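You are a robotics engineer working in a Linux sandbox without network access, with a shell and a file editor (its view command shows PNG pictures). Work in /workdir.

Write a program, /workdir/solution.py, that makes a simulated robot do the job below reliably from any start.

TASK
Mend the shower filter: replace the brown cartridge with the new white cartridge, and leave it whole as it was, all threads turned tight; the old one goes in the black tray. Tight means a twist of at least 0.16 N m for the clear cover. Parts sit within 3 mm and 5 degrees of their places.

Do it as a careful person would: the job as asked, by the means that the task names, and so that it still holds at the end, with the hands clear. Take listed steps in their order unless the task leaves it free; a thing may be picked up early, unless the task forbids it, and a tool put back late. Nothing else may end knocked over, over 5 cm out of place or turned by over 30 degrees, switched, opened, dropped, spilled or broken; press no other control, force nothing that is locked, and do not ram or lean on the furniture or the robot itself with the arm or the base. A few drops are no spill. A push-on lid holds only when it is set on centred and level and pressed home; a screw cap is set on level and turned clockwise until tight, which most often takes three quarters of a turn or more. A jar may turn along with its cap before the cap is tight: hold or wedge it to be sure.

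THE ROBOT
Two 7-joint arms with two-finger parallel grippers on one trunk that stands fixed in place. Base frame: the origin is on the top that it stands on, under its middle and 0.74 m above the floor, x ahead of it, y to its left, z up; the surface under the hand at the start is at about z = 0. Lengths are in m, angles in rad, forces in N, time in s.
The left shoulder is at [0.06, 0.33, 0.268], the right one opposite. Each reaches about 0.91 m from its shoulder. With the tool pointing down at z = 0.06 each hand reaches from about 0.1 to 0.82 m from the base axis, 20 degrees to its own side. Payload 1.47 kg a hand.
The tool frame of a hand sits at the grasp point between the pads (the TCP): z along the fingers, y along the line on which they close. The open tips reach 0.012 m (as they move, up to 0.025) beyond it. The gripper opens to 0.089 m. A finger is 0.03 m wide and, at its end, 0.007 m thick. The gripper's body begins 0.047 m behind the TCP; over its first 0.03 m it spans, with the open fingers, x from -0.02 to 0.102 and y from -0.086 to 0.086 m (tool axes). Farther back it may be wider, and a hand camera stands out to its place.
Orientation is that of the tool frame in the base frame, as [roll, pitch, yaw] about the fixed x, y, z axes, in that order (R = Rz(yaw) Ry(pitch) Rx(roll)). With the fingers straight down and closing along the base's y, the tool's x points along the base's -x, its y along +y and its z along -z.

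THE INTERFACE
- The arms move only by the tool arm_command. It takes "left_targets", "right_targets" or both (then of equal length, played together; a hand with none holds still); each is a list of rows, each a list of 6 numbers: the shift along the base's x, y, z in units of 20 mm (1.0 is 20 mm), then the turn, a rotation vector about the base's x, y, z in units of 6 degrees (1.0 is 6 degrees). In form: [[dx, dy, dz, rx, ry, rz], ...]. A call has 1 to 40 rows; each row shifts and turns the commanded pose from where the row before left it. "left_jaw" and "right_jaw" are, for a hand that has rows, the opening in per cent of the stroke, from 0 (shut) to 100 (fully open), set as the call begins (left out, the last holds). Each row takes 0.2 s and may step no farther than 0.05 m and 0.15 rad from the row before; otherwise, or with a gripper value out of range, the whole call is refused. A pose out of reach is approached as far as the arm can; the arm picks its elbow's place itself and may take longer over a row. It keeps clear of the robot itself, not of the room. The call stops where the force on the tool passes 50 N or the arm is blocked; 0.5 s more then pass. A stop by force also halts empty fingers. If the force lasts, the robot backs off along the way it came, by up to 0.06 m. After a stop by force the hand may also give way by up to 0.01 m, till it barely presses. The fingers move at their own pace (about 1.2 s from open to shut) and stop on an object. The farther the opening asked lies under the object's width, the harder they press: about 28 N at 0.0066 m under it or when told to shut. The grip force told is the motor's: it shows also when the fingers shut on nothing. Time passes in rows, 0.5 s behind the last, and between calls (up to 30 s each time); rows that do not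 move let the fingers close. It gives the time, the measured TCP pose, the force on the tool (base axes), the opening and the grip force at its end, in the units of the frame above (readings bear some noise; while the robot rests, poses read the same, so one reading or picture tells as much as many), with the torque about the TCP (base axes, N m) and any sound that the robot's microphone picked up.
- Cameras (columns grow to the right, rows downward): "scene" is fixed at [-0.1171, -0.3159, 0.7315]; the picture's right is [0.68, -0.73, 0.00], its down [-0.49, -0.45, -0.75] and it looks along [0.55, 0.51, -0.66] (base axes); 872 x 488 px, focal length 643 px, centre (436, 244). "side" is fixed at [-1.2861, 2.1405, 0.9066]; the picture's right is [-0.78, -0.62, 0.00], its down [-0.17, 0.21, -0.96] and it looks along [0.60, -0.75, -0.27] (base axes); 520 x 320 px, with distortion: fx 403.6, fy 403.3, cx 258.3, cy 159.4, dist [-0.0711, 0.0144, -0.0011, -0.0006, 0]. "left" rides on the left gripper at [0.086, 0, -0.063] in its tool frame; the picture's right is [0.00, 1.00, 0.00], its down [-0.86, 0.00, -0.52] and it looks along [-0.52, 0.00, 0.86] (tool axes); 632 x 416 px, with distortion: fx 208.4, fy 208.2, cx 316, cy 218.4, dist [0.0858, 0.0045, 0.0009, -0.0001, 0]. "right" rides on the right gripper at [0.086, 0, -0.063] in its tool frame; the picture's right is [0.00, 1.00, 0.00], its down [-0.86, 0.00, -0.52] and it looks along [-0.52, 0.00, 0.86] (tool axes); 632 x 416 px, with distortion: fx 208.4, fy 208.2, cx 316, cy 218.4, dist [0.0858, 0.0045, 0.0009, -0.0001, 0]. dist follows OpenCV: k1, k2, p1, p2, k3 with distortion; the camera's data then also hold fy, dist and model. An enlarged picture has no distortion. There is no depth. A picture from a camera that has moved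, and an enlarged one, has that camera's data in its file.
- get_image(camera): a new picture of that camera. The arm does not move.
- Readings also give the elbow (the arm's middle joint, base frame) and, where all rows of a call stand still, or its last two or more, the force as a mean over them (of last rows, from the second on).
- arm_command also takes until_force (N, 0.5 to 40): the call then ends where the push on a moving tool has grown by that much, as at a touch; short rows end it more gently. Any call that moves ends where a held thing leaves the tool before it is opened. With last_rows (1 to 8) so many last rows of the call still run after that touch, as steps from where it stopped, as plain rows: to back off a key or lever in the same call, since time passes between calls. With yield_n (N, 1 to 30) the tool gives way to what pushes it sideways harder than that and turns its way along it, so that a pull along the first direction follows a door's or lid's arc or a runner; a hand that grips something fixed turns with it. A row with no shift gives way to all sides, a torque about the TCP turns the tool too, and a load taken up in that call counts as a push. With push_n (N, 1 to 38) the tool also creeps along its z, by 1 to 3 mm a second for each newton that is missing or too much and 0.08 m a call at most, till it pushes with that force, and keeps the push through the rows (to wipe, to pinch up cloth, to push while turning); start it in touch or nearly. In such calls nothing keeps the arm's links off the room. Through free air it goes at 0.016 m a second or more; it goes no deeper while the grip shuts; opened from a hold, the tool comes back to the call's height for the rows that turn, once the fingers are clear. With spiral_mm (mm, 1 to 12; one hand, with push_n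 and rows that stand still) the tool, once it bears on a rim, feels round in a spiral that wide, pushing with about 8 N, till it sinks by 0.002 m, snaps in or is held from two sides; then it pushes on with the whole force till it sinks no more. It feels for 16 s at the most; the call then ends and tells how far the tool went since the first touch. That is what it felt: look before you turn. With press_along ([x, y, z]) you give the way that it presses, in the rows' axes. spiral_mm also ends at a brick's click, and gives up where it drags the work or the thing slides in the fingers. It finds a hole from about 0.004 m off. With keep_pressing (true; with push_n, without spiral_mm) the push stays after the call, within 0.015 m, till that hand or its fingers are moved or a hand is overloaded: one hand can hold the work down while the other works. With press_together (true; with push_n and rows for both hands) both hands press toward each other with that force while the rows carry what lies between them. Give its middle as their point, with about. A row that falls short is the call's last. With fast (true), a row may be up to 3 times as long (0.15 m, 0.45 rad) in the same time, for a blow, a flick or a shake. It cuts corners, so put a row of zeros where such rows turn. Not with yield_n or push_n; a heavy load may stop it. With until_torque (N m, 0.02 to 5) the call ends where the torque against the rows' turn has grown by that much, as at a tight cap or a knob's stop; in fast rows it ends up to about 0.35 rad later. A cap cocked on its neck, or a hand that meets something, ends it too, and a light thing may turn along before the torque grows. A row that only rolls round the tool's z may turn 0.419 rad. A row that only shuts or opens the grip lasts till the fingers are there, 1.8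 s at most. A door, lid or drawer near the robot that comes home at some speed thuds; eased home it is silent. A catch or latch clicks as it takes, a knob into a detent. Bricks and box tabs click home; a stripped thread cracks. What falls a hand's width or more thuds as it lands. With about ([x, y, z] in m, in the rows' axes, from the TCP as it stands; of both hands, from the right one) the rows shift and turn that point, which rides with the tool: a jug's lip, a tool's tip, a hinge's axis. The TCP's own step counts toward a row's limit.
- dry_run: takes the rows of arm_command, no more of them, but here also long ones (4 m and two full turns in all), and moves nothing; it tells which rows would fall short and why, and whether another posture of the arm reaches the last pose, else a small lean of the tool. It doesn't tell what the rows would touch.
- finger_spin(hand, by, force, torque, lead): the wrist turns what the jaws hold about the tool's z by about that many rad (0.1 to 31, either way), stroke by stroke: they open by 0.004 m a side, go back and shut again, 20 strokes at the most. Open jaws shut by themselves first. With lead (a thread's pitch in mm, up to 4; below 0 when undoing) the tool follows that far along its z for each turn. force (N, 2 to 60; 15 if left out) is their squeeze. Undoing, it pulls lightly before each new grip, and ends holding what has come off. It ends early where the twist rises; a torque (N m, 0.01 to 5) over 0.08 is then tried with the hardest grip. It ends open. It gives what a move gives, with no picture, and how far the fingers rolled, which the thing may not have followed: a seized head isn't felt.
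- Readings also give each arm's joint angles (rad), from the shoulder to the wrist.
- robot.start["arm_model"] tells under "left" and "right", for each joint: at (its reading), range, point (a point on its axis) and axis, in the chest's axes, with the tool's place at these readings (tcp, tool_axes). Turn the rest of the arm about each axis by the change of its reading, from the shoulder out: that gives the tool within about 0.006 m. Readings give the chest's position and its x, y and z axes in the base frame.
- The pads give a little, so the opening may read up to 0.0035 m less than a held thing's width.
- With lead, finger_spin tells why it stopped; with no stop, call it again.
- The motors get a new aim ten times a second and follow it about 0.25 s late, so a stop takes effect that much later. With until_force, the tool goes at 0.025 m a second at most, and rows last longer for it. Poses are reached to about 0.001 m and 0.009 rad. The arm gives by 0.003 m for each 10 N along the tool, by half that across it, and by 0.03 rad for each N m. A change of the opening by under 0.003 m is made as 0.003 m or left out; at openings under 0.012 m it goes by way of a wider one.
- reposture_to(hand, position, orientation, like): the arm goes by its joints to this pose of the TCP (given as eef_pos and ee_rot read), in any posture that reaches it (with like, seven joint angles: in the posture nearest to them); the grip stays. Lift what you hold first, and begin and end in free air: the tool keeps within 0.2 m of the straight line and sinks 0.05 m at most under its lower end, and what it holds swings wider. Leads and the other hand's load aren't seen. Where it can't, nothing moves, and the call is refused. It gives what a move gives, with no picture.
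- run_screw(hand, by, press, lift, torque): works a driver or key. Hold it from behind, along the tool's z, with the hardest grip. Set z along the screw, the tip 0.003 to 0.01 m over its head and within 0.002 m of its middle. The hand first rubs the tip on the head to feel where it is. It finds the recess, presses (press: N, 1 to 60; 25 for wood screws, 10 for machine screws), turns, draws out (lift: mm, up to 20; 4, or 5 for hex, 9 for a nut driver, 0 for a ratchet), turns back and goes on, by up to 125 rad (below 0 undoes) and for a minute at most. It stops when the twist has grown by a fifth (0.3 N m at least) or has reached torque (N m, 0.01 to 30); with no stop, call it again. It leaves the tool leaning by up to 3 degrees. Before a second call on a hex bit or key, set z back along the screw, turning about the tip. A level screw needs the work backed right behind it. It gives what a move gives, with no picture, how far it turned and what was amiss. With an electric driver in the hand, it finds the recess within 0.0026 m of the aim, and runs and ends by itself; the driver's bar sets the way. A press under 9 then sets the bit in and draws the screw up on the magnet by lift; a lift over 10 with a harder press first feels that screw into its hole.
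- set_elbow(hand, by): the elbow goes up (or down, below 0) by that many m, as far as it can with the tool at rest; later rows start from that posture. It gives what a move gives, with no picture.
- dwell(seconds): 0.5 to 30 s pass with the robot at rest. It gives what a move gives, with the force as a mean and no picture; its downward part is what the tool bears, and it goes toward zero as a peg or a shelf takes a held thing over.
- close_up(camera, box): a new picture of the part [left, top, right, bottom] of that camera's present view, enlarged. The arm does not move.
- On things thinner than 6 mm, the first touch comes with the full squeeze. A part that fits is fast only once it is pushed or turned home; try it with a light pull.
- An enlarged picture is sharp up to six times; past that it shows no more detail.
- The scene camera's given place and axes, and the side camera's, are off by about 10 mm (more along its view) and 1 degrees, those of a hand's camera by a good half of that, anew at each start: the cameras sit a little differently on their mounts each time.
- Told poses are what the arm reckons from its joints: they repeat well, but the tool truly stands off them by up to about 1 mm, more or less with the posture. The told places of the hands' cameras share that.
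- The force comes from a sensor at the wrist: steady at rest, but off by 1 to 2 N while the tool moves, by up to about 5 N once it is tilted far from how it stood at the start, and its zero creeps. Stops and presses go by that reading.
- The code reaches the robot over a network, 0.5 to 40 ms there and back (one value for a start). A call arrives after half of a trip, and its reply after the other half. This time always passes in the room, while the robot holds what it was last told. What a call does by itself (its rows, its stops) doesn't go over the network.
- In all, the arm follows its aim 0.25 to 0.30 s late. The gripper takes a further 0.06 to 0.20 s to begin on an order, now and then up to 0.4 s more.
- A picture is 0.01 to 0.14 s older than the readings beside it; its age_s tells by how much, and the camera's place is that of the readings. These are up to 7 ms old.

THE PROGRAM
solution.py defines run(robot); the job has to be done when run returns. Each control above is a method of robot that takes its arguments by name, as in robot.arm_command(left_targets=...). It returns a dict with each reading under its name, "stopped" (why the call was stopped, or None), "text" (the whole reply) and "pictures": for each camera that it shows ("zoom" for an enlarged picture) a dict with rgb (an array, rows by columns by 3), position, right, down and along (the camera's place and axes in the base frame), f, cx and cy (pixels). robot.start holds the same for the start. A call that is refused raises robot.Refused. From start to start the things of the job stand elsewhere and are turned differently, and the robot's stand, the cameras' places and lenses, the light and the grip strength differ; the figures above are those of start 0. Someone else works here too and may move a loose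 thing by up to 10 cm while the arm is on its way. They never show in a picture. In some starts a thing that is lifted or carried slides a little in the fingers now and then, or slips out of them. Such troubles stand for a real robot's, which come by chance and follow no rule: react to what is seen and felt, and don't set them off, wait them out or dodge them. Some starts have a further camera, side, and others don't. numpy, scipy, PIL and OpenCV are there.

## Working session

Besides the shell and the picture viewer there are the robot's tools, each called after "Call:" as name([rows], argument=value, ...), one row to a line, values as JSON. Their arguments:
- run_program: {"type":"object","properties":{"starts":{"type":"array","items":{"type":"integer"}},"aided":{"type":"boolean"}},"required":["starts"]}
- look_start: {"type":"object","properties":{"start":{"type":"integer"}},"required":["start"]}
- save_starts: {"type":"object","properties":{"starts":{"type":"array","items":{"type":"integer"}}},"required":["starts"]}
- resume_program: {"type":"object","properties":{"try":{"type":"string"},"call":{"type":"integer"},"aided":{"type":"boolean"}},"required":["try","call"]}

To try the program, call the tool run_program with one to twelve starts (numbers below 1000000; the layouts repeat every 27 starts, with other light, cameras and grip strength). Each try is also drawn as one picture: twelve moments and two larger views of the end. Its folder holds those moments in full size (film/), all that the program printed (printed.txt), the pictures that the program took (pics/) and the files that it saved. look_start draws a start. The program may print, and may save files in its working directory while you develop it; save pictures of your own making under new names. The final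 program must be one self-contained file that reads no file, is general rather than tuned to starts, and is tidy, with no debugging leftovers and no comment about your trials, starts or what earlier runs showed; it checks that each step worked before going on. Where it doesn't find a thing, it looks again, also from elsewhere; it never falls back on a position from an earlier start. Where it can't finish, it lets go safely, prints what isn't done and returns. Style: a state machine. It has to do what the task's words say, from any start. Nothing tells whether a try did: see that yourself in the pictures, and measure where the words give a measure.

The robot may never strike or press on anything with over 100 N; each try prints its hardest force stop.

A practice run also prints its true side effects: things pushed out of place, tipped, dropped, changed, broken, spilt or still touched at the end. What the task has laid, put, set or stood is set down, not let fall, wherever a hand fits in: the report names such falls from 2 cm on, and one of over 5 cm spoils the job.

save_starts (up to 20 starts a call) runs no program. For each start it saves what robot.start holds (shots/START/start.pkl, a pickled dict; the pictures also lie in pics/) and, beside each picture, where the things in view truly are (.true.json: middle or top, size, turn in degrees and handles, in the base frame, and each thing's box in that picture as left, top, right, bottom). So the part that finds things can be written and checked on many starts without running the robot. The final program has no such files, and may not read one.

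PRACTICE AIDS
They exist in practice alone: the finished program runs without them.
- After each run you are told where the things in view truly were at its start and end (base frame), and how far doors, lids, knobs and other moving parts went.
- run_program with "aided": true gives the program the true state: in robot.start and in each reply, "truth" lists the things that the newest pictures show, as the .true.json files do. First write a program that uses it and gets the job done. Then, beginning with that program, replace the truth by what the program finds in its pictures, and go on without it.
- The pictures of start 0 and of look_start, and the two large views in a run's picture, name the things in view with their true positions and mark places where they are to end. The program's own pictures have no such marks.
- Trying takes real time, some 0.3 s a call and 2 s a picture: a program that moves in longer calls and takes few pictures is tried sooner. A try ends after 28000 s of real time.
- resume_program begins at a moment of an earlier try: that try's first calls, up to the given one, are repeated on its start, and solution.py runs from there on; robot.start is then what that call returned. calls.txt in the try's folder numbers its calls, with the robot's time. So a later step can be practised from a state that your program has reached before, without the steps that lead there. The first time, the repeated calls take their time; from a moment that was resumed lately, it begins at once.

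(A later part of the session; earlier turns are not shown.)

Call:
run_program(starts=[8136,8137,8138,8139,8140,8141,8142,8143,8144,8145,8146,8147], aided=false)

```text
start 8136: the program ran to its end; ended at 889 s after 661 calls; force stops 0; side effects: none; picture: runs/070_start8136/film.png
truly, at the start (base frame, m): shower filter body middle [0.202, 0.124, 0.024], turned -124.0 degrees; white cartridge middle [0.292, 0.332, 0.054], turned -94.0 degrees; steel sieve middle [0.202, 0.123, 0.087], turned -124.0 degrees; red seal middle [0.202, 0.123, 0.097], turned -124.0 degrees; clear cover middle [0.202, 0.123, 0.078], turned -124.0 degrees; brown cartridge middle [0.202, 0.123, 0.061], turned -124.0 degrees; black tray top [0.301, -0.06, 0.005], turned -109.0 degrees; shower filter leaflet middle [0.57, 0.201, 0.133], turned -88.0 degrees; spares tray middle [0.324, 0.375, 0.008], turned -94.0 degrees; black tray middle [0.301, -0.06, 0.011], turned -109.0 degrees; toy boat middle [0.25, 0.7, 0.018], turned -20.0 degrees
truly, at the end (base frame, m): shower filter body middle [0.204, 0.112, 0.024], turned -123.0 degrees; white cartridge middle [0.204, 0.113, 0.061], turned 167.0 degrees; steel sieve middle [0.204, 0.112, 0.087], turned 147.0 degrees; red seal middle [0.203, 0.112, 0.097], turned -34.0 degrees; clear cover middle [0.204, 0.112, 0.078], turned -81.0 degrees; brown cartridge middle [0.299, -0.06, 0.054], turned 61.0 degrees; black tray top [0.301, -0.06, 0.005], turned -109.0 degrees; spares tray middle [0.324, 0.375, 0.008], turned -94.0 degrees; toy boat middle [0.25, 0.7, 0.018], turned -20.0 degrees
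park: the seal slipped from the fingers
pull: the brown cartridge slipped from the fingers
pick: the cover slipped from the fingers
Done: the cartridge is replaced and the cover tightened with at least 0.17 N m.

start 8137: the program ran to its end; ended at 791 s after 546 calls; force stops 0; side effects: none; picture: runs/070_start8137/film.png
truly, at the start (base frame, m): shower filter body middle [0.523, 0.03, 0.024], turned 107.0 degrees; white cartridge middle [0.467, -0.136, 0.054], turned 84.0 degrees; steel sieve middle [0.523, 0.03, 0.087], turned 107.0 degrees; red seal middle [0.523, 0.03, 0.097], turned 107.0 degrees; clear cover middle [0.523, 0.03, 0.078], turned 107.0 degrees; brown cartridge middle [0.523, 0.03, 0.061], turned 107.0 degrees; black tray top [0.508, 0.252, 0.005], turned 65.0 degrees; spares tray middle [0.432, -0.177, 0.008], turned 84.0 degrees; shower filter leaflet middle [0.185, 0.022, 0.133], turned 89.0 degrees; black tray middle [0.508, 0.252, 0.011], turned 65.0 degrees; toy boat middle [0.5, -0.5, 0.018], turned 160.0 degrees
truly, at the end (base frame, m): shower filter body middle [0.531, 0.041, 0.024], turned 108.0 degrees; white cartridge middle [0.532, 0.041, 0.061], turned 78.0 degrees; steel sieve middle [0.532, 0.041, 0.087], turned 99.0 degrees; red seal middle [0.533, 0.042, 0.097], turned 159.0 degrees; clear cover middle [0.531, 0.041, 0.078], turned 121.0 degrees; brown cartridge middle [0.508, 0.249, 0.054], turned -126.0 degrees; black tray top [0.508, 0.252, 0.005], turned 65.0 degrees; toy boat middle [0.5, -0.5, 0.018], turned 160.0 degrees; folding card middle [0.163, -0.74, 0.132], turned 90.0 degrees
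Done: the cartridge is replaced and the cover tightened with at least 0.27 N m.

start 8138: the program ran to its end; ended at 719 s after 498 calls; force stops 0; side effects: none; picture: runs/070_start8138/film.png
truly, at the start (base frame, m): shower filter body middle [0.3, 0.172, 0.024], turned -38.0 degrees; white cartridge middle [0.285, 0.331, 0.054], turned -89.0 degrees; steel sieve middle [0.3, 0.172, 0.087], turned -38.0 degrees; red seal middle [0.3, 0.172, 0.097], turned -38.0 degrees; clear cover middle [0.3, 0.172, 0.078], turned -38.0 degrees; brown cartridge middle [0.3, 0.172, 0.061], turned -38.0 degrees; black tray top [0.33, -0.074, 0.005], turned -108.0 degrees; shower filter leaflet middle [0.582, 0.179, 0.133], turned -85.0 degrees; black tray middle [0.33, -0.074, 0.011], turned -108.0 degrees; spares tray middle [0.314, 0.376, 0.008], turned -89.0 degrees; toy boat middle [0.25, 0.7, 0.018], turned -20.0 degrees
truly, at the end (base frame, m): shower filter body middle [0.309, 0.172, 0.024], turned -33.0 degrees; white cartridge middle [0.31, 0.172, 0.061], turned -152.0 degrees; steel sieve middle [0.31, 0.172, 0.087], turned -97.0 degrees; red seal middle [0.31, 0.172, 0.097], turned -89.0 degrees; clear cover middle [0.309, 0.172, 0.078], turned 101.0 degrees; brown cartridge middle [0.328, -0.074, 0.054], turned 175.0 degrees; black tray top [0.33, -0.074, 0.005], turned -108.0 degrees; spares tray middle [0.314, 0.376, 0.008], turned -89.0 degrees; toy boat middle [0.25, 0.7, 0.018], turned -20.0 degrees
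pick: the cover slipped from the fingers
Done: the cartridge is replaced and the cover tightened with at least 0.23 N m.

start 8139: the program ran to its end; ended at 700 s after 471 calls; force stops 0; side effects: none; picture: runs/070_start8139/film.png
truly, at the start (base frame, m): shower filter body middle [0.413, 0.141, 0.024], turned -94.0 degrees; white cartridge middle [0.29, 0.309, 0.054], turned -89.0 degrees; steel sieve middle [0.413, 0.141, 0.087], turned -94.0 degrees; red seal middle [0.413, 0.141, 0.097], turned -94.0 degrees; clear cover middle [0.413, 0.141, 0.078], turned -94.0 degrees; brown cartridge middle [0.413, 0.141, 0.061], turned -94.0 degrees; black tray top [0.346, -0.064, 0.005], turned -63.0 degrees; shower filter leaflet middle [0.583, 0.084, 0.133], turned -86.0 degrees; black tray middle [0.346, -0.064, 0.011], turned -63.0 degrees; spares tray middle [0.319, 0.355, 0.008], turned -89.0 degrees
truly, at the end (base frame, m): shower filter body middle [0.429, 0.139, 0.024], turned -96.0 degrees; white cartridge middle [0.43, 0.14, 0.061], turned 39.0 degrees; steel sieve middle [0.43, 0.14, 0.087], turned -65.0 degrees; red seal middle [0.43, 0.139, 0.097], turned -165.0 degrees; clear cover middle [0.429, 0.139, 0.078], turned -121.0 degrees; brown cartridge middle [0.346, -0.062, 0.054], turned -124.0 degrees; black tray top [0.346, -0.064, 0.005], turned -63.0 degrees; spares tray middle [0.319, 0.355, 0.008], turned -89.0 degrees; toy boat middle [0.25, 0.7, 0.018], turned -20.0 degrees
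Done: the cartridge is replaced and the cover tightened with at least 0.21 N m.

start 8140: the program ran to its end; ended at 700 s after 462 calls; force stops 0; side effects: none; picture: runs/070_start8140/film.png
truly, at the start (base frame, m): shower filter body middle [0.396, 0.09, 0.024], turned -64.0 degrees; white cartridge middle [0.3, 0.225, 0.054], turned -90.0 degrees; steel sieve middle [0.396, 0.09, 0.087], turned -64.0 degrees; red seal middle [0.396, 0.09, 0.097], turned -64.0 degrees; clear cover middle [0.396, 0.09, 0.078], turned -64.0 degrees; brown cartridge middle [0.396, 0.09, 0.061], turned -64.0 degrees; black tray top [0.309, -0.078, 0.005], turned -109.0 degrees; black tray middle [0.309, -0.078, 0.011], turned -109.0 degrees; spares tray middle [0.33, 0.27, 0.008], turned -90.0 degrees; shower filter leaflet middle [0.589, 0.076, 0.133], turned -90.0 degrees
truly, at the end (base frame, m): shower filter body middle [0.398, 0.086, 0.024], turned -64.0 degrees; white cartridge middle [0.399, 0.086, 0.061], turned -123.0 degrees; steel sieve middle [0.399, 0.086, 0.087], turned 31.0 degrees; red seal middle [0.399, 0.085, 0.097], turned -98.0 degrees; clear cover middle [0.398, 0.086, 0.078], turned 1.0 degrees; brown cartridge middle [0.308, -0.077, 0.054], turned 138.0 degrees; black tray top [0.309, -0.078, 0.005], turned -109.0 degrees; toy boat middle [0.25, 0.6, 0.018], turned -20.0 degrees; spares tray middle [0.33, 0.27, 0.008], turned -90.0 degrees
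Done: the cartridge is replaced and the cover tightened with at least 0.25 N m.

start 8141: the program ran to its end; ended at 1071 s after 817 calls; force stops 0; side effects: none; picture: runs/070_start8141/film.png
truly, at the start (base frame, m): shower filter body middle [0.255, 0.062, 0.024], turned -133.0 degrees; white cartridge middle [0.297, 0.216, 0.054], turned -82.0 degrees; steel sieve middle [0.255, 0.062, 0.087], turned -133.0 degrees; red seal middle [0.255, 0.062, 0.097], turned -133.0 degrees; clear cover middle [0.255, 0.062, 0.078], turned -133.0 degrees; brown cartridge middle [0.255, 0.062, 0.061], turned -133.0 degrees; black tray top [0.259, -0.103, 0.005], turned -84.0 degrees; spares tray middle [0.32, 0.265, 0.008], turned -82.0 degrees; black tray middle [0.259, -0.103, 0.011], turned -84.0 degrees; shower filter leaflet middle [0.586, 0.109, 0.133], turned -83.0 degrees
truly, at the end (base frame, m): shower filter body middle [0.264, 0.053, 0.024], turned -119.0 degrees; white cartridge middle [0.264, 0.052, 0.061], turned -142.0 degrees; steel sieve middle [0.264, 0.052, 0.087], turned -159.0 degrees; red seal middle [0.264, 0.052, 0.097], turned 33.0 degrees; clear cover middle [0.264, 0.053, 0.078], turned -164.0 degrees; brown cartridge middle [0.259, -0.103, 0.054], turned 49.0 degrees; black tray top [0.259, -0.103, 0.005], turned -84.0 degrees; toy boat middle [0.25, 0.6, 0.018], turned -20.0 degrees; spares tray middle [0.32, 0.265, 0.008], turned -82.0 degrees
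park: the cover slipped from the fingers
pick: the cover slipped from the fingers
draw: the cover is not at its place
pull: the brown cartridge slipped from the fingers
Done: the cartridge is replaced and the cover tightened with at least 0.23 N m.

start 8142: the program ran to its end; ended at 784 s after 555 calls; force stops 0; side effects: none; picture: runs/070_start8142/film.png
truly, at the start (base frame, m): shower filter body middle [0.222, 0.146, 0.024], turned -88.0 degrees; white cartridge middle [0.299, 0.306, 0.054], turned -83.0 degrees; steel sieve middle [0.222, 0.146, 0.087], turned -88.0 degrees; red seal middle [0.222, 0.146, 0.097], turned -88.0 degrees; clear cover middle [0.222, 0.146, 0.078], turned -88.0 degrees; brown cartridge middle [0.222, 0.146, 0.061], turned -88.0 degrees; black tray top [0.234, -0.048, 0.005], turned -117.0 degrees; shower filter leaflet middle [0.577, 0.069, 0.133], turned -91.0 degrees; black tray middle [0.234, -0.048, 0.011], turned -117.0 degrees; spares tray middle [0.323, 0.355, 0.008], turned -83.0 degrees; toy boat middle [0.25, 0.7, 0.018], turned -20.0 degrees
truly, at the end (base frame, m): shower filter body middle [0.223, 0.137, 0.024], turned -88.0 degrees; white cartridge middle [0.222, 0.137, 0.061], turned -134.0 degrees; steel sieve middle [0.223, 0.137, 0.087], turned -15.0 degrees; red seal middle [0.222, 0.137, 0.097], turned 105.0 degrees; clear cover middle [0.223, 0.137, 0.078], turned 33.0 degrees; brown cartridge middle [0.236, -0.046, 0.054], turned 116.0 degrees; black tray top [0.234, -0.048, 0.005], turned -117.0 degrees; spares tray middle [0.323, 0.355, 0.008], turned -83.0 degrees; toy boat middle [0.25, 0.7, 0.018], turned -20.0 degrees
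pick: the white cartridge slipped from the fingers
tighten: the cover does not get tight
Done: the cartridge is replaced and the cover tightened with at least 0.22 N m.

start 8143: the program ran to its end; ended at 764 s after 506 calls; force stops 0; side effects: none; picture: runs/070_start8143/film.png
truly, at the start (base frame, m): shower filter body middle [0.202, 0.121, 0.024], turned -53.0 degrees; white cartridge middle [0.28, 0.287, 0.054], turned -98.0 degrees; steel sieve middle [0.202, 0.121, 0.087], turned -53.0 degrees; red seal middle [0.202, 0.121, 0.097], turned -53.0 degrees; clear cover middle [0.202, 0.121, 0.078], turned -53.0 degrees; brown cartridge middle [0.202, 0.121, 0.061], turned -53.0 degrees; black tray top [0.332, -0.076, 0.005], turned -79.0 degrees; black tray middle [0.332, -0.076, 0.011], turned -79.0 degrees; shower filter leaflet middle [0.591, 0.237, 0.133], turned -95.0 degrees; spares tray middle [0.316, 0.327, 0.008], turned -98.0 degrees
truly, at the end (base frame, m): shower filter body middle [0.209, 0.111, 0.024], turned -53.0 degrees; white cartridge middle [0.209, 0.111, 0.061], turned 146.0 degrees; steel sieve middle [0.209, 0.111, 0.087], turned -97.0 degrees; red seal middle [0.208, 0.11, 0.097], turned 82.0 degrees; clear cover middle [0.209, 0.111, 0.078], turned -46.0 degrees; brown cartridge middle [0.331, -0.078, 0.054], turned 158.0 degrees; black tray top [0.332, -0.076, 0.005], turned -79.0 degrees; spares tray middle [0.316, 0.327, 0.008], turned -98.0 degrees; toy boat middle [0.25, 0.7, 0.018], turned -20.0 degrees
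tighten: the cover does not get tight
Done: the cartridge is replaced and the cover tightened with at least 0.20 N m.

start 8144: the program ran to its end; ended at 694 s after 460 calls; force stops 0; side effects: none; picture: runs/070_start8144/film.png
truly, at the start (base frame, m): shower filter body middle [0.392, 0.152, 0.024], turned -93.0 degrees; white cartridge middle [0.288, 0.283, 0.054], turned -92.0 degrees; steel sieve middle [0.392, 0.152, 0.087], turned -93.0 degrees; red seal middle [0.392, 0.152, 0.097], turned -93.0 degrees; clear cover middle [0.392, 0.152, 0.078], turned -93.0 degrees; brown cartridge middle [0.392, 0.152, 0.061], turned -93.0 degrees; black tray top [0.303, -0.057, 0.005], turned -78.0 degrees; shower filter leaflet middle [0.584, 0.151, 0.133], turned -80.0 degrees; black tray middle [0.303, -0.057, 0.011], turned -78.0 degrees; spares tray middle [0.319, 0.327, 0.008], turned -92.0 degrees
truly, at the end (base frame, m): shower filter body middle [0.397, 0.152, 0.024], turned -94.0 degrees; white cartridge middle [0.396, 0.153, 0.061], turned -153.0 degrees; steel sieve middle [0.396, 0.152, 0.087], turned -47.0 degrees; red seal middle [0.397, 0.152, 0.097], turned 147.0 degrees; clear cover middle [0.397, 0.152, 0.078], turned 29.0 degrees; brown cartridge middle [0.303, -0.058, 0.054], turned 150.0 degrees; black tray top [0.303, -0.057, 0.005], turned -78.0 degrees; spares tray middle [0.319, 0.327, 0.008], turned -92.0 degrees; toy boat middle [0.25, 0.7, 0.018], turned -20.0 degrees
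Done: the cartridge is replaced and the cover tightened with at least 0.20 N m.

start 8145: the program ran to its end; ended at 660 s after 448 calls; force stops 0; side effects: none; picture: runs/070_start8145/film.png
truly, at the start (base frame, m): shower filter body middle [0.288, 0.112, 0.024], turned -66.0 degrees; white cartridge middle [0.302, 0.333, 0.054], turned -91.0 degrees; steel sieve middle [0.288, 0.112, 0.087], turned -66.0 degrees; red seal middle [0.288, 0.112, 0.097], turned -66.0 degrees; clear cover middle [0.288, 0.112, 0.078], turned -66.0 degrees; brown cartridge middle [0.288, 0.112, 0.061], turned -66.0 degrees; black tray top [0.331, -0.066, 0.005], turned -72.0 degrees; shower filter leaflet middle [0.576, 0.057, 0.133], turned -91.0 degrees; spares tray middle [0.332, 0.378, 0.008], turned -91.0 degrees; black tray middle [0.331, -0.066, 0.011], turned -72.0 degrees; toy boat middle [0.25, 0.7, 0.018], turned -20.0 degrees
truly, at the end (base frame, m): shower filter body middle [0.294, 0.107, 0.024], turned -66.0 degrees; white cartridge middle [0.294, 0.107, 0.061], turned 175.0 degrees; steel sieve middle [0.294, 0.106, 0.087], turned -119.0 degrees; red seal middle [0.294, 0.106, 0.097], turned -125.0 degrees; clear cover middle [0.294, 0.107, 0.078], turned 58.0 degrees; brown cartridge middle [0.335, -0.066, 0.054], turned -116.0 degrees; black tray top [0.331, -0.066, 0.005], turned -72.0 degrees; spares tray middle [0.332, 0.378, 0.008], turned -91.0 degrees; toy boat middle [0.25, 0.7, 0.018], turned -20.0 degrees
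Done: the cartridge is replaced and the cover tightened with at least 0.23 N m.

start 8146: the program ran to its end; ended at 680 s after 451 calls; force stops 0; side effects: none; picture: runs/070_start8146/film.png
truly, at the start (base frame, m): shower filter body middle [0.325, 0.125, 0.024], turned -71.0 degrees; white cartridge middle [0.289, 0.284, 0.054], turned -92.0 degrees; steel sieve middle [0.325, 0.125, 0.087], turned -71.0 degrees; red seal middle [0.325, 0.125, 0.097], turned -71.0 degrees; clear cover middle [0.325, 0.125, 0.078], turned -71.0 degrees; brown cartridge middle [0.325, 0.125, 0.061], turned -71.0 degrees; black tray top [0.343, -0.061, 0.005], turned -78.0 degrees; black tray middle [0.343, -0.061, 0.011], turned -78.0 degrees; spares tray middle [0.321, 0.327, 0.008], turned -92.0 degrees; shower filter leaflet middle [0.599, 0.217, 0.133], turned -79.0 degrees; toy boat middle [0.25, 0.7, 0.018], turned -20.0 degrees
truly, at the end (base frame, m): shower filter body middle [0.329, 0.12, 0.024], turned -71.0 degrees; white cartridge middle [0.33, 0.12, 0.061], turned -163.0 degrees; steel sieve middle [0.33, 0.119, 0.087], turned -33.0 degrees; red seal middle [0.329, 0.119, 0.097], turned -116.0 degrees; clear cover middle [0.329, 0.12, 0.078], turned -86.0 degrees; brown cartridge middle [0.344, -0.061, 0.054], turned -120.0 degrees; black tray top [0.343, -0.061, 0.005], turned -78.0 degrees; spares tray middle [0.321, 0.327, 0.008], turned -92.0 degrees; toy boat middle [0.25, 0.7, 0.018], turned -20.0 degrees
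Done: the cartridge is replaced and the cover tightened with at least 0.21 N m.

start 8147: the program ran to its end; ended at 704 s after 472 calls; force stops 0; side effects: none; picture: runs/070_start8147/film.png
truly, at the start (base frame, m): shower filter body middle [0.404, 0.112, 0.024], turned -82.0 degrees; white cartridge middle [0.288, 0.306, 0.054], turned -87.0 degrees; steel sieve middle [0.404, 0.112, 0.087], turned -82.0 degrees; red seal middle [0.404, 0.112, 0.097], turned -82.0 degrees; clear cover middle [0.404, 0.112, 0.078], turned -82.0 degrees; brown cartridge middle [0.404, 0.112, 0.061], turned -82.0 degrees; black tray top [0.297, -0.062, 0.005], turned -98.0 degrees; black tray middle [0.297, -0.062, 0.011], turned -98.0 degrees; shower filter leaflet middle [0.587, 0.226, 0.133], turned -85.0 degrees; spares tray middle [0.316, 0.352, 0.008], turned -87.0 degrees
truly, at the end (base frame, m): shower filter body middle [0.417, 0.095, 0.024], turned -82.0 degrees; white cartridge middle [0.416, 0.094, 0.061], turned -128.0 degrees; steel sieve middle [0.416, 0.094, 0.087], turned -116.0 degrees; red seal middle [0.416, 0.094, 0.097], turned 164.0 degrees; clear cover middle [0.417, 0.095, 0.078], turned 53.0 degrees; brown cartridge middle [0.297, -0.062, 0.054], turned -141.0 degrees; black tray top [0.297, -0.062, 0.005], turned -98.0 degrees; spares tray middle [0.316, 0.352, 0.008], turned -87.0 degrees; toy boat middle [0.25, 0.7, 0.018], turned -20.0 degrees
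Done: the cartridge is replaced and the cover tightened with at least 0.25 N m.
```

Call:
run_program(starts=[8148,8149,8150], aided=false)

```text
start 8148: the program ran to its end; ended at 670 s after 450 calls; force stops 0; side effects: none; picture: runs/071_start8148/film.png
truly, at the start (base frame, m): shower filter body middle [0.267, 0.132, 0.024], turned -116.0 degrees; white cartridge middle [0.293, 0.311, 0.054], turned -88.0 degrees; steel sieve middle [0.267, 0.132, 0.087], turned -116.0 degrees; red seal middle [0.267, 0.132, 0.097], turned -116.0 degrees; clear cover middle [0.267, 0.132, 0.078], turned -116.0 degrees; brown cartridge middle [0.267, 0.132, 0.061], turned -116.0 degrees; black tray top [0.254, -0.065, 0.005], turned -75.0 degrees; spares tray middle [0.322, 0.356, 0.008], turned -88.0 degrees; shower filter leaflet middle [0.591, 0.22, 0.133], turned -98.0 degrees; toy boat middle [0.25, 0.7, 0.018], turned -20.0 degrees; black tray middle [0.254, -0.065, 0.011], turned -75.0 degrees
truly, at the end (base frame, m): shower filter body middle [0.275, 0.128, 0.024], turned -116.0 degrees; white cartridge middle [0.275, 0.128, 0.061], turned -168.0 degrees; steel sieve middle [0.276, 0.127, 0.087], turned 150.0 degrees; red seal middle [0.275, 0.127, 0.097], turned -152.0 degrees; clear cover middle [0.275, 0.128, 0.078], turned 10.0 degrees; brown cartridge middle [0.26, -0.069, 0.054], turned -116.0 degrees; black tray top [0.254, -0.065, 0.005], turned -75.0 degrees; spares tray middle [0.322, 0.356, 0.008], turned -88.0 degrees; toy boat middle [0.25, 0.7, 0.018], turned -20.0 degrees
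Done: the cartridge is replaced and the cover tightened with at least 0.20 N m.

start 8149: the program ran to its end; ended at 652 s after 428 calls; force stops 0; side effects: none; picture: runs/071_start8149/film.png
truly, at the start (base frame, m): shower filter body middle [0.224, 0.105, 0.024], turned -124.0 degrees; white cartridge middle [0.247, 0.276, 0.054], turned -85.0 degrees; steel sieve middle [0.224, 0.105, 0.087], turned -124.0 degrees; red seal middle [0.224, 0.105, 0.097], turned -124.0 degrees; clear cover middle [0.224, 0.105, 0.078], turned -124.0 degrees; brown cartridge middle [0.224, 0.105, 0.061], turned -124.0 degrees; black tray top [0.21, -0.078, 0.005], turned -62.0 degrees; shower filter leaflet middle [0.554, 0.062, 0.133], turned -95.0 degrees; spares tray middle [0.273, 0.324, 0.008], turned -85.0 degrees; black tray middle [0.21, -0.078, 0.011], turned -62.0 degrees; toy boat middle [0.2, 0.65, 0.018], turned -20.0 degrees
truly, at the end (base frame, m): shower filter body middle [0.226, 0.091, 0.024], turned -124.0 degrees; white cartridge middle [0.225, 0.091, 0.061], turned 171.0 degrees; steel sieve middle [0.224, 0.091, 0.087], turned 98.0 degrees; red seal middle [0.224, 0.09, 0.097], turned 155.0 degrees; clear cover middle [0.226, 0.091, 0.078], turned -18.0 degrees; brown cartridge middle [0.2, -0.079, 0.054], turned 89.0 degrees; black tray top [0.21, -0.078, 0.005], turned -62.0 degrees; spares tray middle [0.273, 0.324, 0.008], turned -85.0 degrees; toy boat middle [0.2, 0.65, 0.018], turned -20.0 degrees
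Done: the cartridge is replaced and the cover tightened with at least 0.25 N m.

start 8150: the program ran to its end; ended at 745 s after 528 calls; force stops 0; side effects: none; picture: runs/071_start8150/film.png
truly, at the start (base frame, m): shower filter body middle [0.503, 0.093, 0.024], turned 64.0 degrees; white cartridge middle [0.468, -0.084, 0.054], turned 83.0 degrees; steel sieve middle [0.503, 0.093, 0.087], turned 64.0 degrees; clear cover middle [0.503, 0.093, 0.078], turned 64.0 degrees; brown cartridge middle [0.503, 0.093, 0.061], turned 64.0 degrees; black tray top [0.487, 0.317, 0.005], turned 58.0 degrees; spares tray middle [0.433, -0.125, 0.008], turned 83.0 degrees; shower filter leaflet middle [0.181, 0.025, 0.133], turned 91.0 degrees; black tray middle [0.487, 0.317, 0.011], turned 58.0 degrees
truly, at the end (base frame, m): shower filter body middle [0.513, 0.1, 0.024], turned 49.0 degrees; white cartridge middle [0.513, 0.099, 0.061], turned 59.0 degrees; steel sieve middle [0.513, 0.099, 0.087], turned 101.0 degrees; red seal middle [0.514, 0.099, 0.097], turned 95.0 degrees; clear cover middle [0.513, 0.1, 0.078], turned 172.0 degrees; brown cartridge middle [0.487, 0.317, 0.054], turned 128.0 degrees; black tray top [0.487, 0.317, 0.005], turned 58.0 degrees; folding card middle [0.163, -0.69, 0.132], turned 90.0 degrees; toy boat middle [0.5, -0.45, 0.018], turned 160.0 degrees; black tray middle [0.487, 0.317, 0.011], turned 58.0 degrees
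Done: the cartridge is replaced and the cover tightened with at least 0.24 N m.
```

View /workdir/runs/070_start8141/film.png

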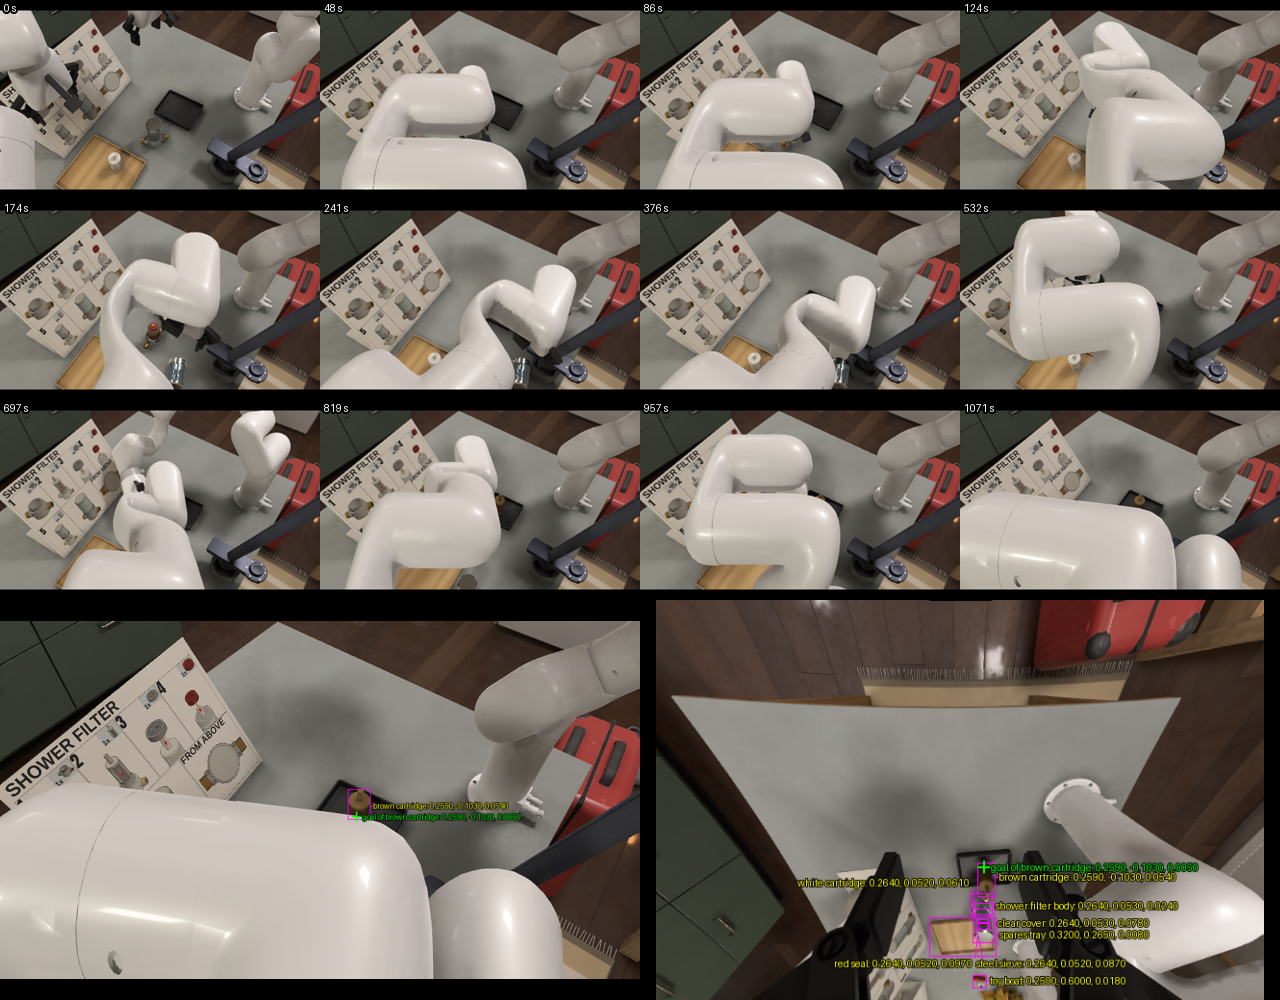

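View /workdir/runs/070_start8136/film.png

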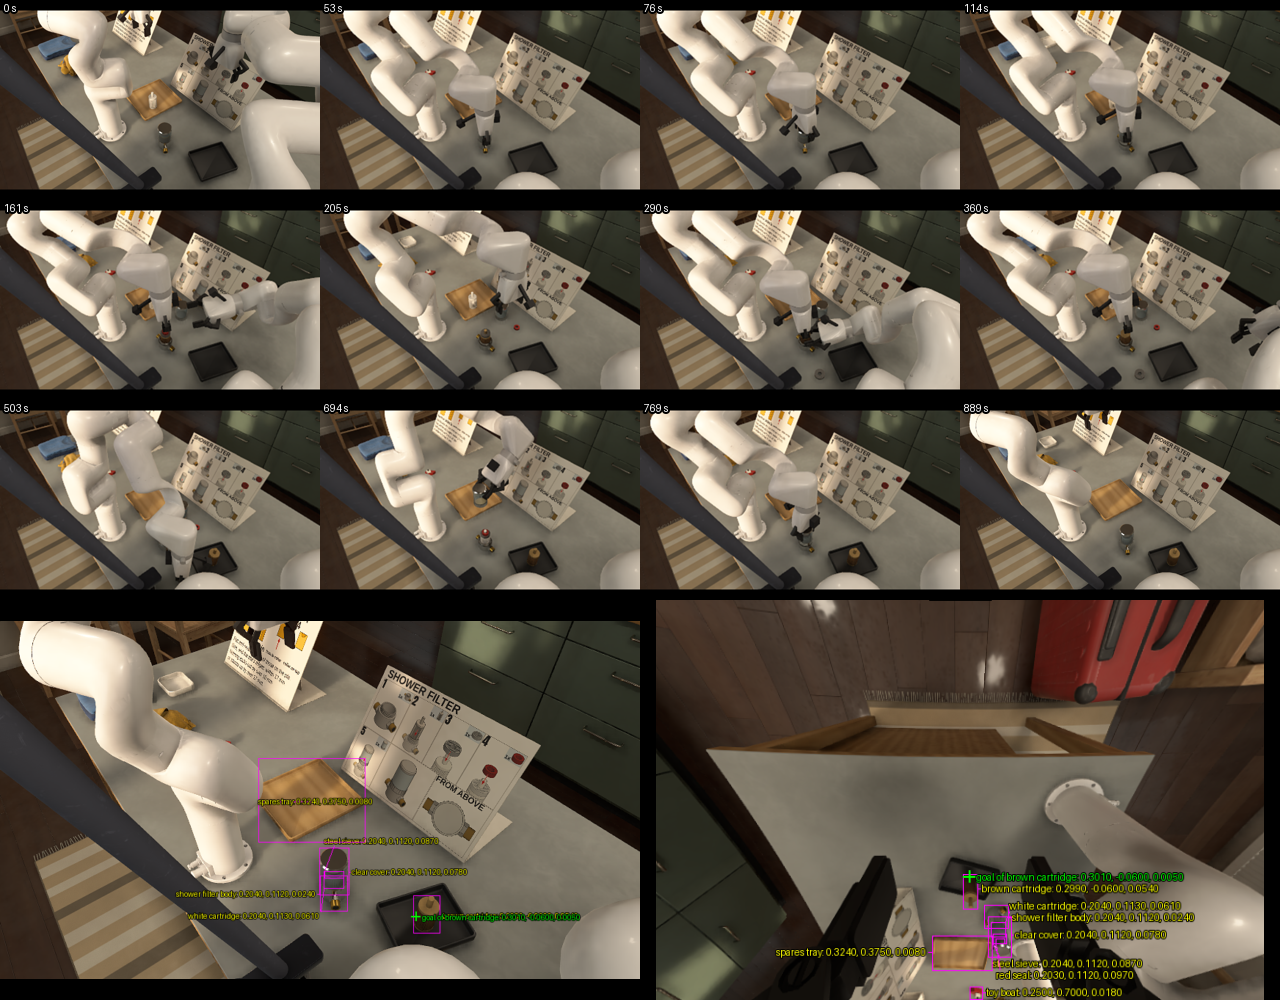

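```bash
cd /workdir; cmp solution.py dev/final_v4.txt && echo same; ls dev dev/src; for d in runs/069_* runs/070_* runs/071_*; do echo "$d: $(grep -v '^Done' $d/printed.txt | tr '\n' ';')"; done; tail -5 runs/070_start8136/calls.txt | cut -c1-200; grep -n -i "stop" runs/069_start8133/calls.txt | cut -c1-220 | head -40
```

```text
same
dev:
a1.py
a2.py
bl.py
build.sh
c1.py
c2.py
common.py
ct.py
ct2.py
e.py
ed.py
exp.py
exp_state.pkl
f1.txt
f2.txt
fake.py
fakeall.sh
final_v1.txt
final_v2.txt
final_v3.txt
final_v4.txt
g.sh
g1.py
h.sh
i1.py
k1.py
k2.py
k3.py
l1.py
l2.py
lf1.py
lf2.py
lf3.py
lf4.py
lf5.py
lf6.py
lg.sh
lib0.py
m.png
m0.png
m1.png
m2.png
mont.py
mounts.pkl
mounts2.pkl
ov.py
ov2.py
p3_old.py
rec.py
rel.py
resume.pkl
rs.py
sc.py
sheet.pkl
sk.py
src
src_v2
src_v3
src_v4
src_v5
src_v6
st.sh
surveys.pkl
t1.py
t2.py
t3.py
t4.py
t5.py
t6.py
t7.py
t8.py
t9.py
tw.py
v1.py
v2.py
v3.py
v4.py
v5.py
v6.py
v7.py
v8.py
v9.py
vis.py
vs.py
w1.py
w2.py
w3.py
w4.py

dev/src:
debug.py
exp.py
exp2.py
p1.py
p2a.py
p2b.py
p3.py
stub.py
runs/069_start8124: 
runs/069_start8125: pick: the left hand has no proper grip on the sieve;tighten: the cover does not get tight;
runs/069_start8126: 
runs/069_start8127: 
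runs/069_start8128: pull: the brown cartridge slipped from the fingers;
runs/069_start8129: 
runs/069_start8130: 
runs/069_start8131: 
runs/069_start8132: park: the seal slipped from the fingers;pick: the left hand has no proper grip on the sieve;tighten: the cover does not get tight;
runs/069_start8133: pick: the left hand has no proper grip on the seal;
runs/069_start8134: tighten: the cover does not get tight;
runs/069_start8135: 
runs/070_start8136: park: the seal slipped from the fingers;pull: the brown cartridge slipped from the fingers;pick: the cover slipped from the fingers;
runs/070_start8137: 
runs/070_start8138: pick: the cover slipped from the fingers;
runs/070_start8139: 
runs/070_start8140: 
runs/070_start8141: park: the cover slipped from the fingers;pick: the cover slipped from the fingers;draw: the cover is not at its place;pull: the brown cartridge slipped from the fingers;
runs/070_start8142: pick: the white cartridge slipped from the fingers;tighten: the cover does not get tight;
runs/070_start8143: tighten: the cover does not get tight;
runs/070_start8144: 
runs/070_start8145: 
runs/070_start8146: 
runs/070_start8147: 
runs/071_start8148: 
runs/071_start8149: 
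runs/071_start8150: 
656 883.6 s close_up
657 885.3 s reposture_to
658 885.3 s get_image
659 886.0 s close_up
660 888.6 s reposture_to
```

```bash
cd /workdir/dev; cat src/exp2.py; echo ------; cat rs.py; echo -----; grep -n "def clamp_cover" -A32 ../solution.py; grep -n "def take_cover" -A22 ../solution.py; sed -n '625,660p' ../runs/070_start8136/calls.txt | cut -c1-160; ls ../runs/070_start8136 ; grep -l "undo\|UNDO" *.py src/*.py *.txt
```

```text
import pickle
np.set_printoptions(precision=3, suppress=True, linewidth=220)
class R:
    def __init__(s,robot,start): s._r=robot; s.start=start; s.Refused=robot.Refused
    def __getattr__(s,n): return getattr(s._r,n)
CASES=[ # body, scrap, spares, leaflet
 ((.379,.186,170),(.28,-.059,-107),(.321,.379,-95),(.593,.181,-101)),
 ((.206,.113,151),(.301,-.06,-109),(.324,.375,-94),(.57,.201,-88)),
 ((.31,.168,-68),(.33,-.074,-108),(.314,.376,-89),(.582,.179,-85))]
def run(robot):
    st=pickle.load(open('/workdir/runs/056_start5517/record.pkl','rb'))['start']
    job=Job(R(robot,{**st,**robot.start}))
    if robot.start['clock']>0:
        T={t['name']:t for c in('scene','left','right') for t in robot.get_image(camera=c)['truth']}; b=T['shower filter body']
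        case=min(CASES,key=lambda c:norm(np.array(c[0][:2])-b['centre'][:2]))
        for k,(x,y,a) in zip((BODY,SCRAP,SPARES,LEAFLET),case): job.things[k]=Thing(k,np.array([x,y,0]),turn(Z,a*DEG))
        for k in ORDER: job.scene.mount(k,PARTS[k].seat)
        job.arm=job.worker=job.arms[0]
    else: job.survey()
    job.part=COVER; job.calibrate(); arm=job.arm
    def rel():
        T={t['name']:t for t in robot.get_image(camera='left')['truth']}; g=lambda n:T[n]['yaw'] if n in T else np.nan
        return g('shower filter body'),g('clear cover')
    print('yaws',rel())
    job.clamp_cover(job.sweep()[0]); out=[]
    for step in range(24):
        arm.rows([np.r_[0,0,0,Z*2.5*DEG],np.zeros(6)],push_n=FIRM_PUSH,keep_pressing=True); out.append(-arm.twist)
    print(np.array(out)); print('yaws',rel()); arm.ease()
------
# rs.py RUN:CALL ...  store the job's state at these get_image calls
import pickle,sys,os,numpy as np
D=pickle.load(open('resume.pkl','rb')) if os.path.exists('resume.pkl') else {}
for a in sys.argv[1:]:
    run,n=a.split(':'); R=pickle.load(open(f'/workdir/runs/{run}/record.pkl','rb')); rs=[r for r in R['record'] if r['n']<=int(n)]; r=rs[-1]
    D[a]=dict(here=np.r_[r['readings']['left_eef_pos'],r['readings']['right_eef_pos']],start=R['start'],things=r['things'],stack=r['stack'],side=r['side'],part=r['part'],mounts={x['side']:x['mount'] for x in rs})
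pickle.dump(D,open('resume.pkl','wb'))
-----
1988:    def clamp_cover(self, heading):
1989-        """Take the cover deep in the hand and press on it."""
1990-        self.take_cover(heading, deeper=0.015)
1991-        self.arm.bear(self.arm.tcp[2] - 0.02, FIRM_PUSH - 8)
1992-        self.arm.rest(3, push_n=FIRM_PUSH, keep_pressing=True)
1993-
1994-    def regrip(self, heading, undone):
1995-        """Swing the open hand back round the partly undone cover."""
1996-        arm = self.arm
1997-        inward = bearing(arm.shoulder - arm.tcp)
1998-        cover = Thing(COVER, at_height(arm.tcp, PARTS[COVER].seat + THREAD_RISE * np.clip(undone / THREAD, 0, 1)))
1999-        arm.jaw(0.076)
2000-        arm.glide(*grip_poses(cover, arm.heading)[-1], pace=0.01)
2001-        arm.spin(wrap(heading - inward) - wrap(arm.heading - inward))
2002-        arm.settle(*grip_poses(cover, heading)[-1])
2003-        arm.grip(PARTS[COVER].grip_width, COVER)
2004-
2005-    def let_cover_go(self):
2006-        self.scene.shift(BODY, at_height(self.arm.tcp - self.things[COVER].foot, 0))
2007-        self.arm.jaw(0.076)
2008-        self.arm.rise(CRUISE + 0.025 - self.arm.tcp[2])
2009-
2010-
2011-def run(robot):
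2012-    Job(robot).run()
1984:    def take_cover(self, heading, deeper=0.0):
1985-        self.approach(COVER, lambda: [grip_poses(self.things[COVER], heading)], COVER_OPENING)
1986-        self.grasp(COVER, heading, deeper=deeper)
1987-
1988-    def clamp_cover(self, heading):
1989-        """Take the cover deep in the hand and press on it."""
1990-        self.take_cover(heading, deeper=0.015)
1991-        self.arm.bear(self.arm.tcp[2] - 0.02, FIRM_PUSH - 8)
1992-        self.arm.rest(3, push_n=FIRM_PUSH, keep_pressing=True)
1993-
1994-    def regrip(self, heading, undone):
1995-        """Swing the open hand back round the partly undone cover."""
1996-        arm = self.arm
1997-        inward = bearing(arm.shoulder - arm.tcp)
1998-        cover = Thing(COVER, at_height(arm.tcp, PARTS[COVER].seat + THREAD_RISE * np.clip(undone / THREAD, 0, 1)))
1999-        arm.jaw(0.076)
2000-        arm.glide(*grip_poses(cover, arm.heading)[-1], pace=0.01)
2001-        arm.spin(wrap(heading - inward) - wrap(arm.heading - inward))
2002-        arm.settle(*grip_poses(cover, heading)[-1])
2003-        arm.grip(PARTS[COVER].grip_width, COVER)
2004-
2005-    def let_cover_go(self):
2006-        self.scene.shift(BODY, at_height(self.arm.tcp - self.things[COVER].foot, 0))
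625 845.7 s arm_command
626 846.8 s arm_command
627 848.0 s arm_command
628 849.1 s arm_command
629 850.2 s arm_command
630 851.4 s arm_command
631 852.1 s arm_command
632 852.9 s arm_command
633 853.6 s arm_command
634 854.3 s arm_command
635 855.1 s arm_command
636 855.8 s arm_command
637 857.4 s arm_command
638 858.9 s arm_command
639 860.5 s reposture_to
640 860.6 s get_image
641 860.8 s close_up
642 862.6 s reposture_to
643 862.6 s get_image
644 863.2 s close_up
645 864.2 s reposture_to
646 865.5 s arm_command
647 865.5 s get_image
648 866.2 s close_up
649 870.7 s arm_command
650 872.5 s arm_command
651 879.1 s arm_command
652 880.4 s arm_command
653 881.8 s arm_command
654 883.4 s reposture_to
655 883.4 s get_image
656 883.6 s close_up
657 885.3 s reposture_to
658 885.3 s get_image
659 886.0 s close_up
660 888.6 s reposture_to
calls.txt
film
film.png
pics
printed.txt
solution.py
src/p1.py
src/p3.py
final_v1.txt
final_v2.txt
final_v3.txt
final_v4.txt
```

```bash
cd /workdir/dev; ls ../runs/056_start5517/record.pkl && sed 's/(.206,.113,151)/(.204,.112,147)/' src/exp2.py > /tmp/exp3.py && cat final_v4.txt /tmp/exp3.py > /workdir/solution.py && echo built
```

```text
../runs/056_start5517/record.pkl
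built
```

Call:
resume_program(try="070_start8136", call=660, aided=true)

```text
start 8136: the program ran to its end; ended at 942 s after 60 calls; force stops 1, the hardest at 50 N; side effects: filter bell is still touched; picture: runs/072_start8136/film.png
truly, at the start (base frame, m): shower filter body middle [0.202, 0.124, 0.024], turned -124.0 degrees; white cartridge middle [0.292, 0.332, 0.054], turned -94.0 degrees; steel sieve middle [0.202, 0.123, 0.087], turned -124.0 degrees; red seal middle [0.202, 0.123, 0.097], turned -124.0 degrees; clear cover middle [0.202, 0.123, 0.078], turned -124.0 degrees; brown cartridge middle [0.202, 0.123, 0.061], turned -124.0 degrees; black tray top [0.301, -0.06, 0.005], turned -109.0 degrees; shower filter leaflet middle [0.57, 0.201, 0.133], turned -88.0 degrees; spares tray middle [0.324, 0.375, 0.008], turned -94.0 degrees; black tray middle [0.301, -0.06, 0.011], turned -109.0 degrees; toy boat middle [0.25, 0.7, 0.018], turned -20.0 degrees
truly, at the end (base frame, m): shower filter body middle [0.209, 0.102, 0.024], turned -143.0 degrees; white cartridge middle [0.21, 0.102, 0.061], turned 147.0 degrees; steel sieve middle [0.209, 0.101, 0.087], turned 126.0 degrees; red seal middle [0.209, 0.101, 0.097], turned -53.0 degrees; clear cover middle [0.21, 0.101, 0.078], turned -51.0 degrees; brown cartridge middle [0.299, -0.06, 0.054], turned 61.0 degrees; black tray top [0.301, -0.06, 0.005], turned -109.0 degrees; black tray middle [0.301, -0.06, 0.011], turned -109.0 degrees; spares tray middle [0.324, 0.375, 0.008], turned -94.0 degrees; shower filter leaflet middle [0.57, 0.201, 0.133], turned -88.0 degrees
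yaws (-153.0, -111.0)
[ 0.11  0.32  0.34  0.34  0.34  0.31  0.28  0.26  0.23  0.19  0.16  0.14  0.02  0.06  0.04 -0.    0.06 -0.03  0.02 -0.02  0.08  0.04  0.05 -0.03]
yaws (-145.0, -50.0)
```

```bash
cd /workdir; cp dev/final_v4.txt solution.py; cmp solution.py runs/071_start8150/solution.py && cmp solution.py runs/069_start8124/solution.py && echo identical; grep -n -i "truth\|pickle\|debug\|open(\|/workdir" solution.py; tail -3 solution.py; echo; for p in slipped "no proper grip" "does not get tight" "^Done"; do echo "$p: $(grep -l "$p" runs/069_*/printed.txt runs/070_*/printed.txt runs/071_*/printed.txt | wc -l) tries, $(cat runs/069_*/printed.txt runs/070_*/printed.txt runs/071_*/printed.txt | grep -c "$p") times"; done
```

```text
identical

def run(robot):
    Job(robot).run()

slipped: 6 tries, 10 times
no proper grip: 3 tries, 3 times
does not get tight: 5 tries, 5 times
^Done: 27 tries, 27 times
```

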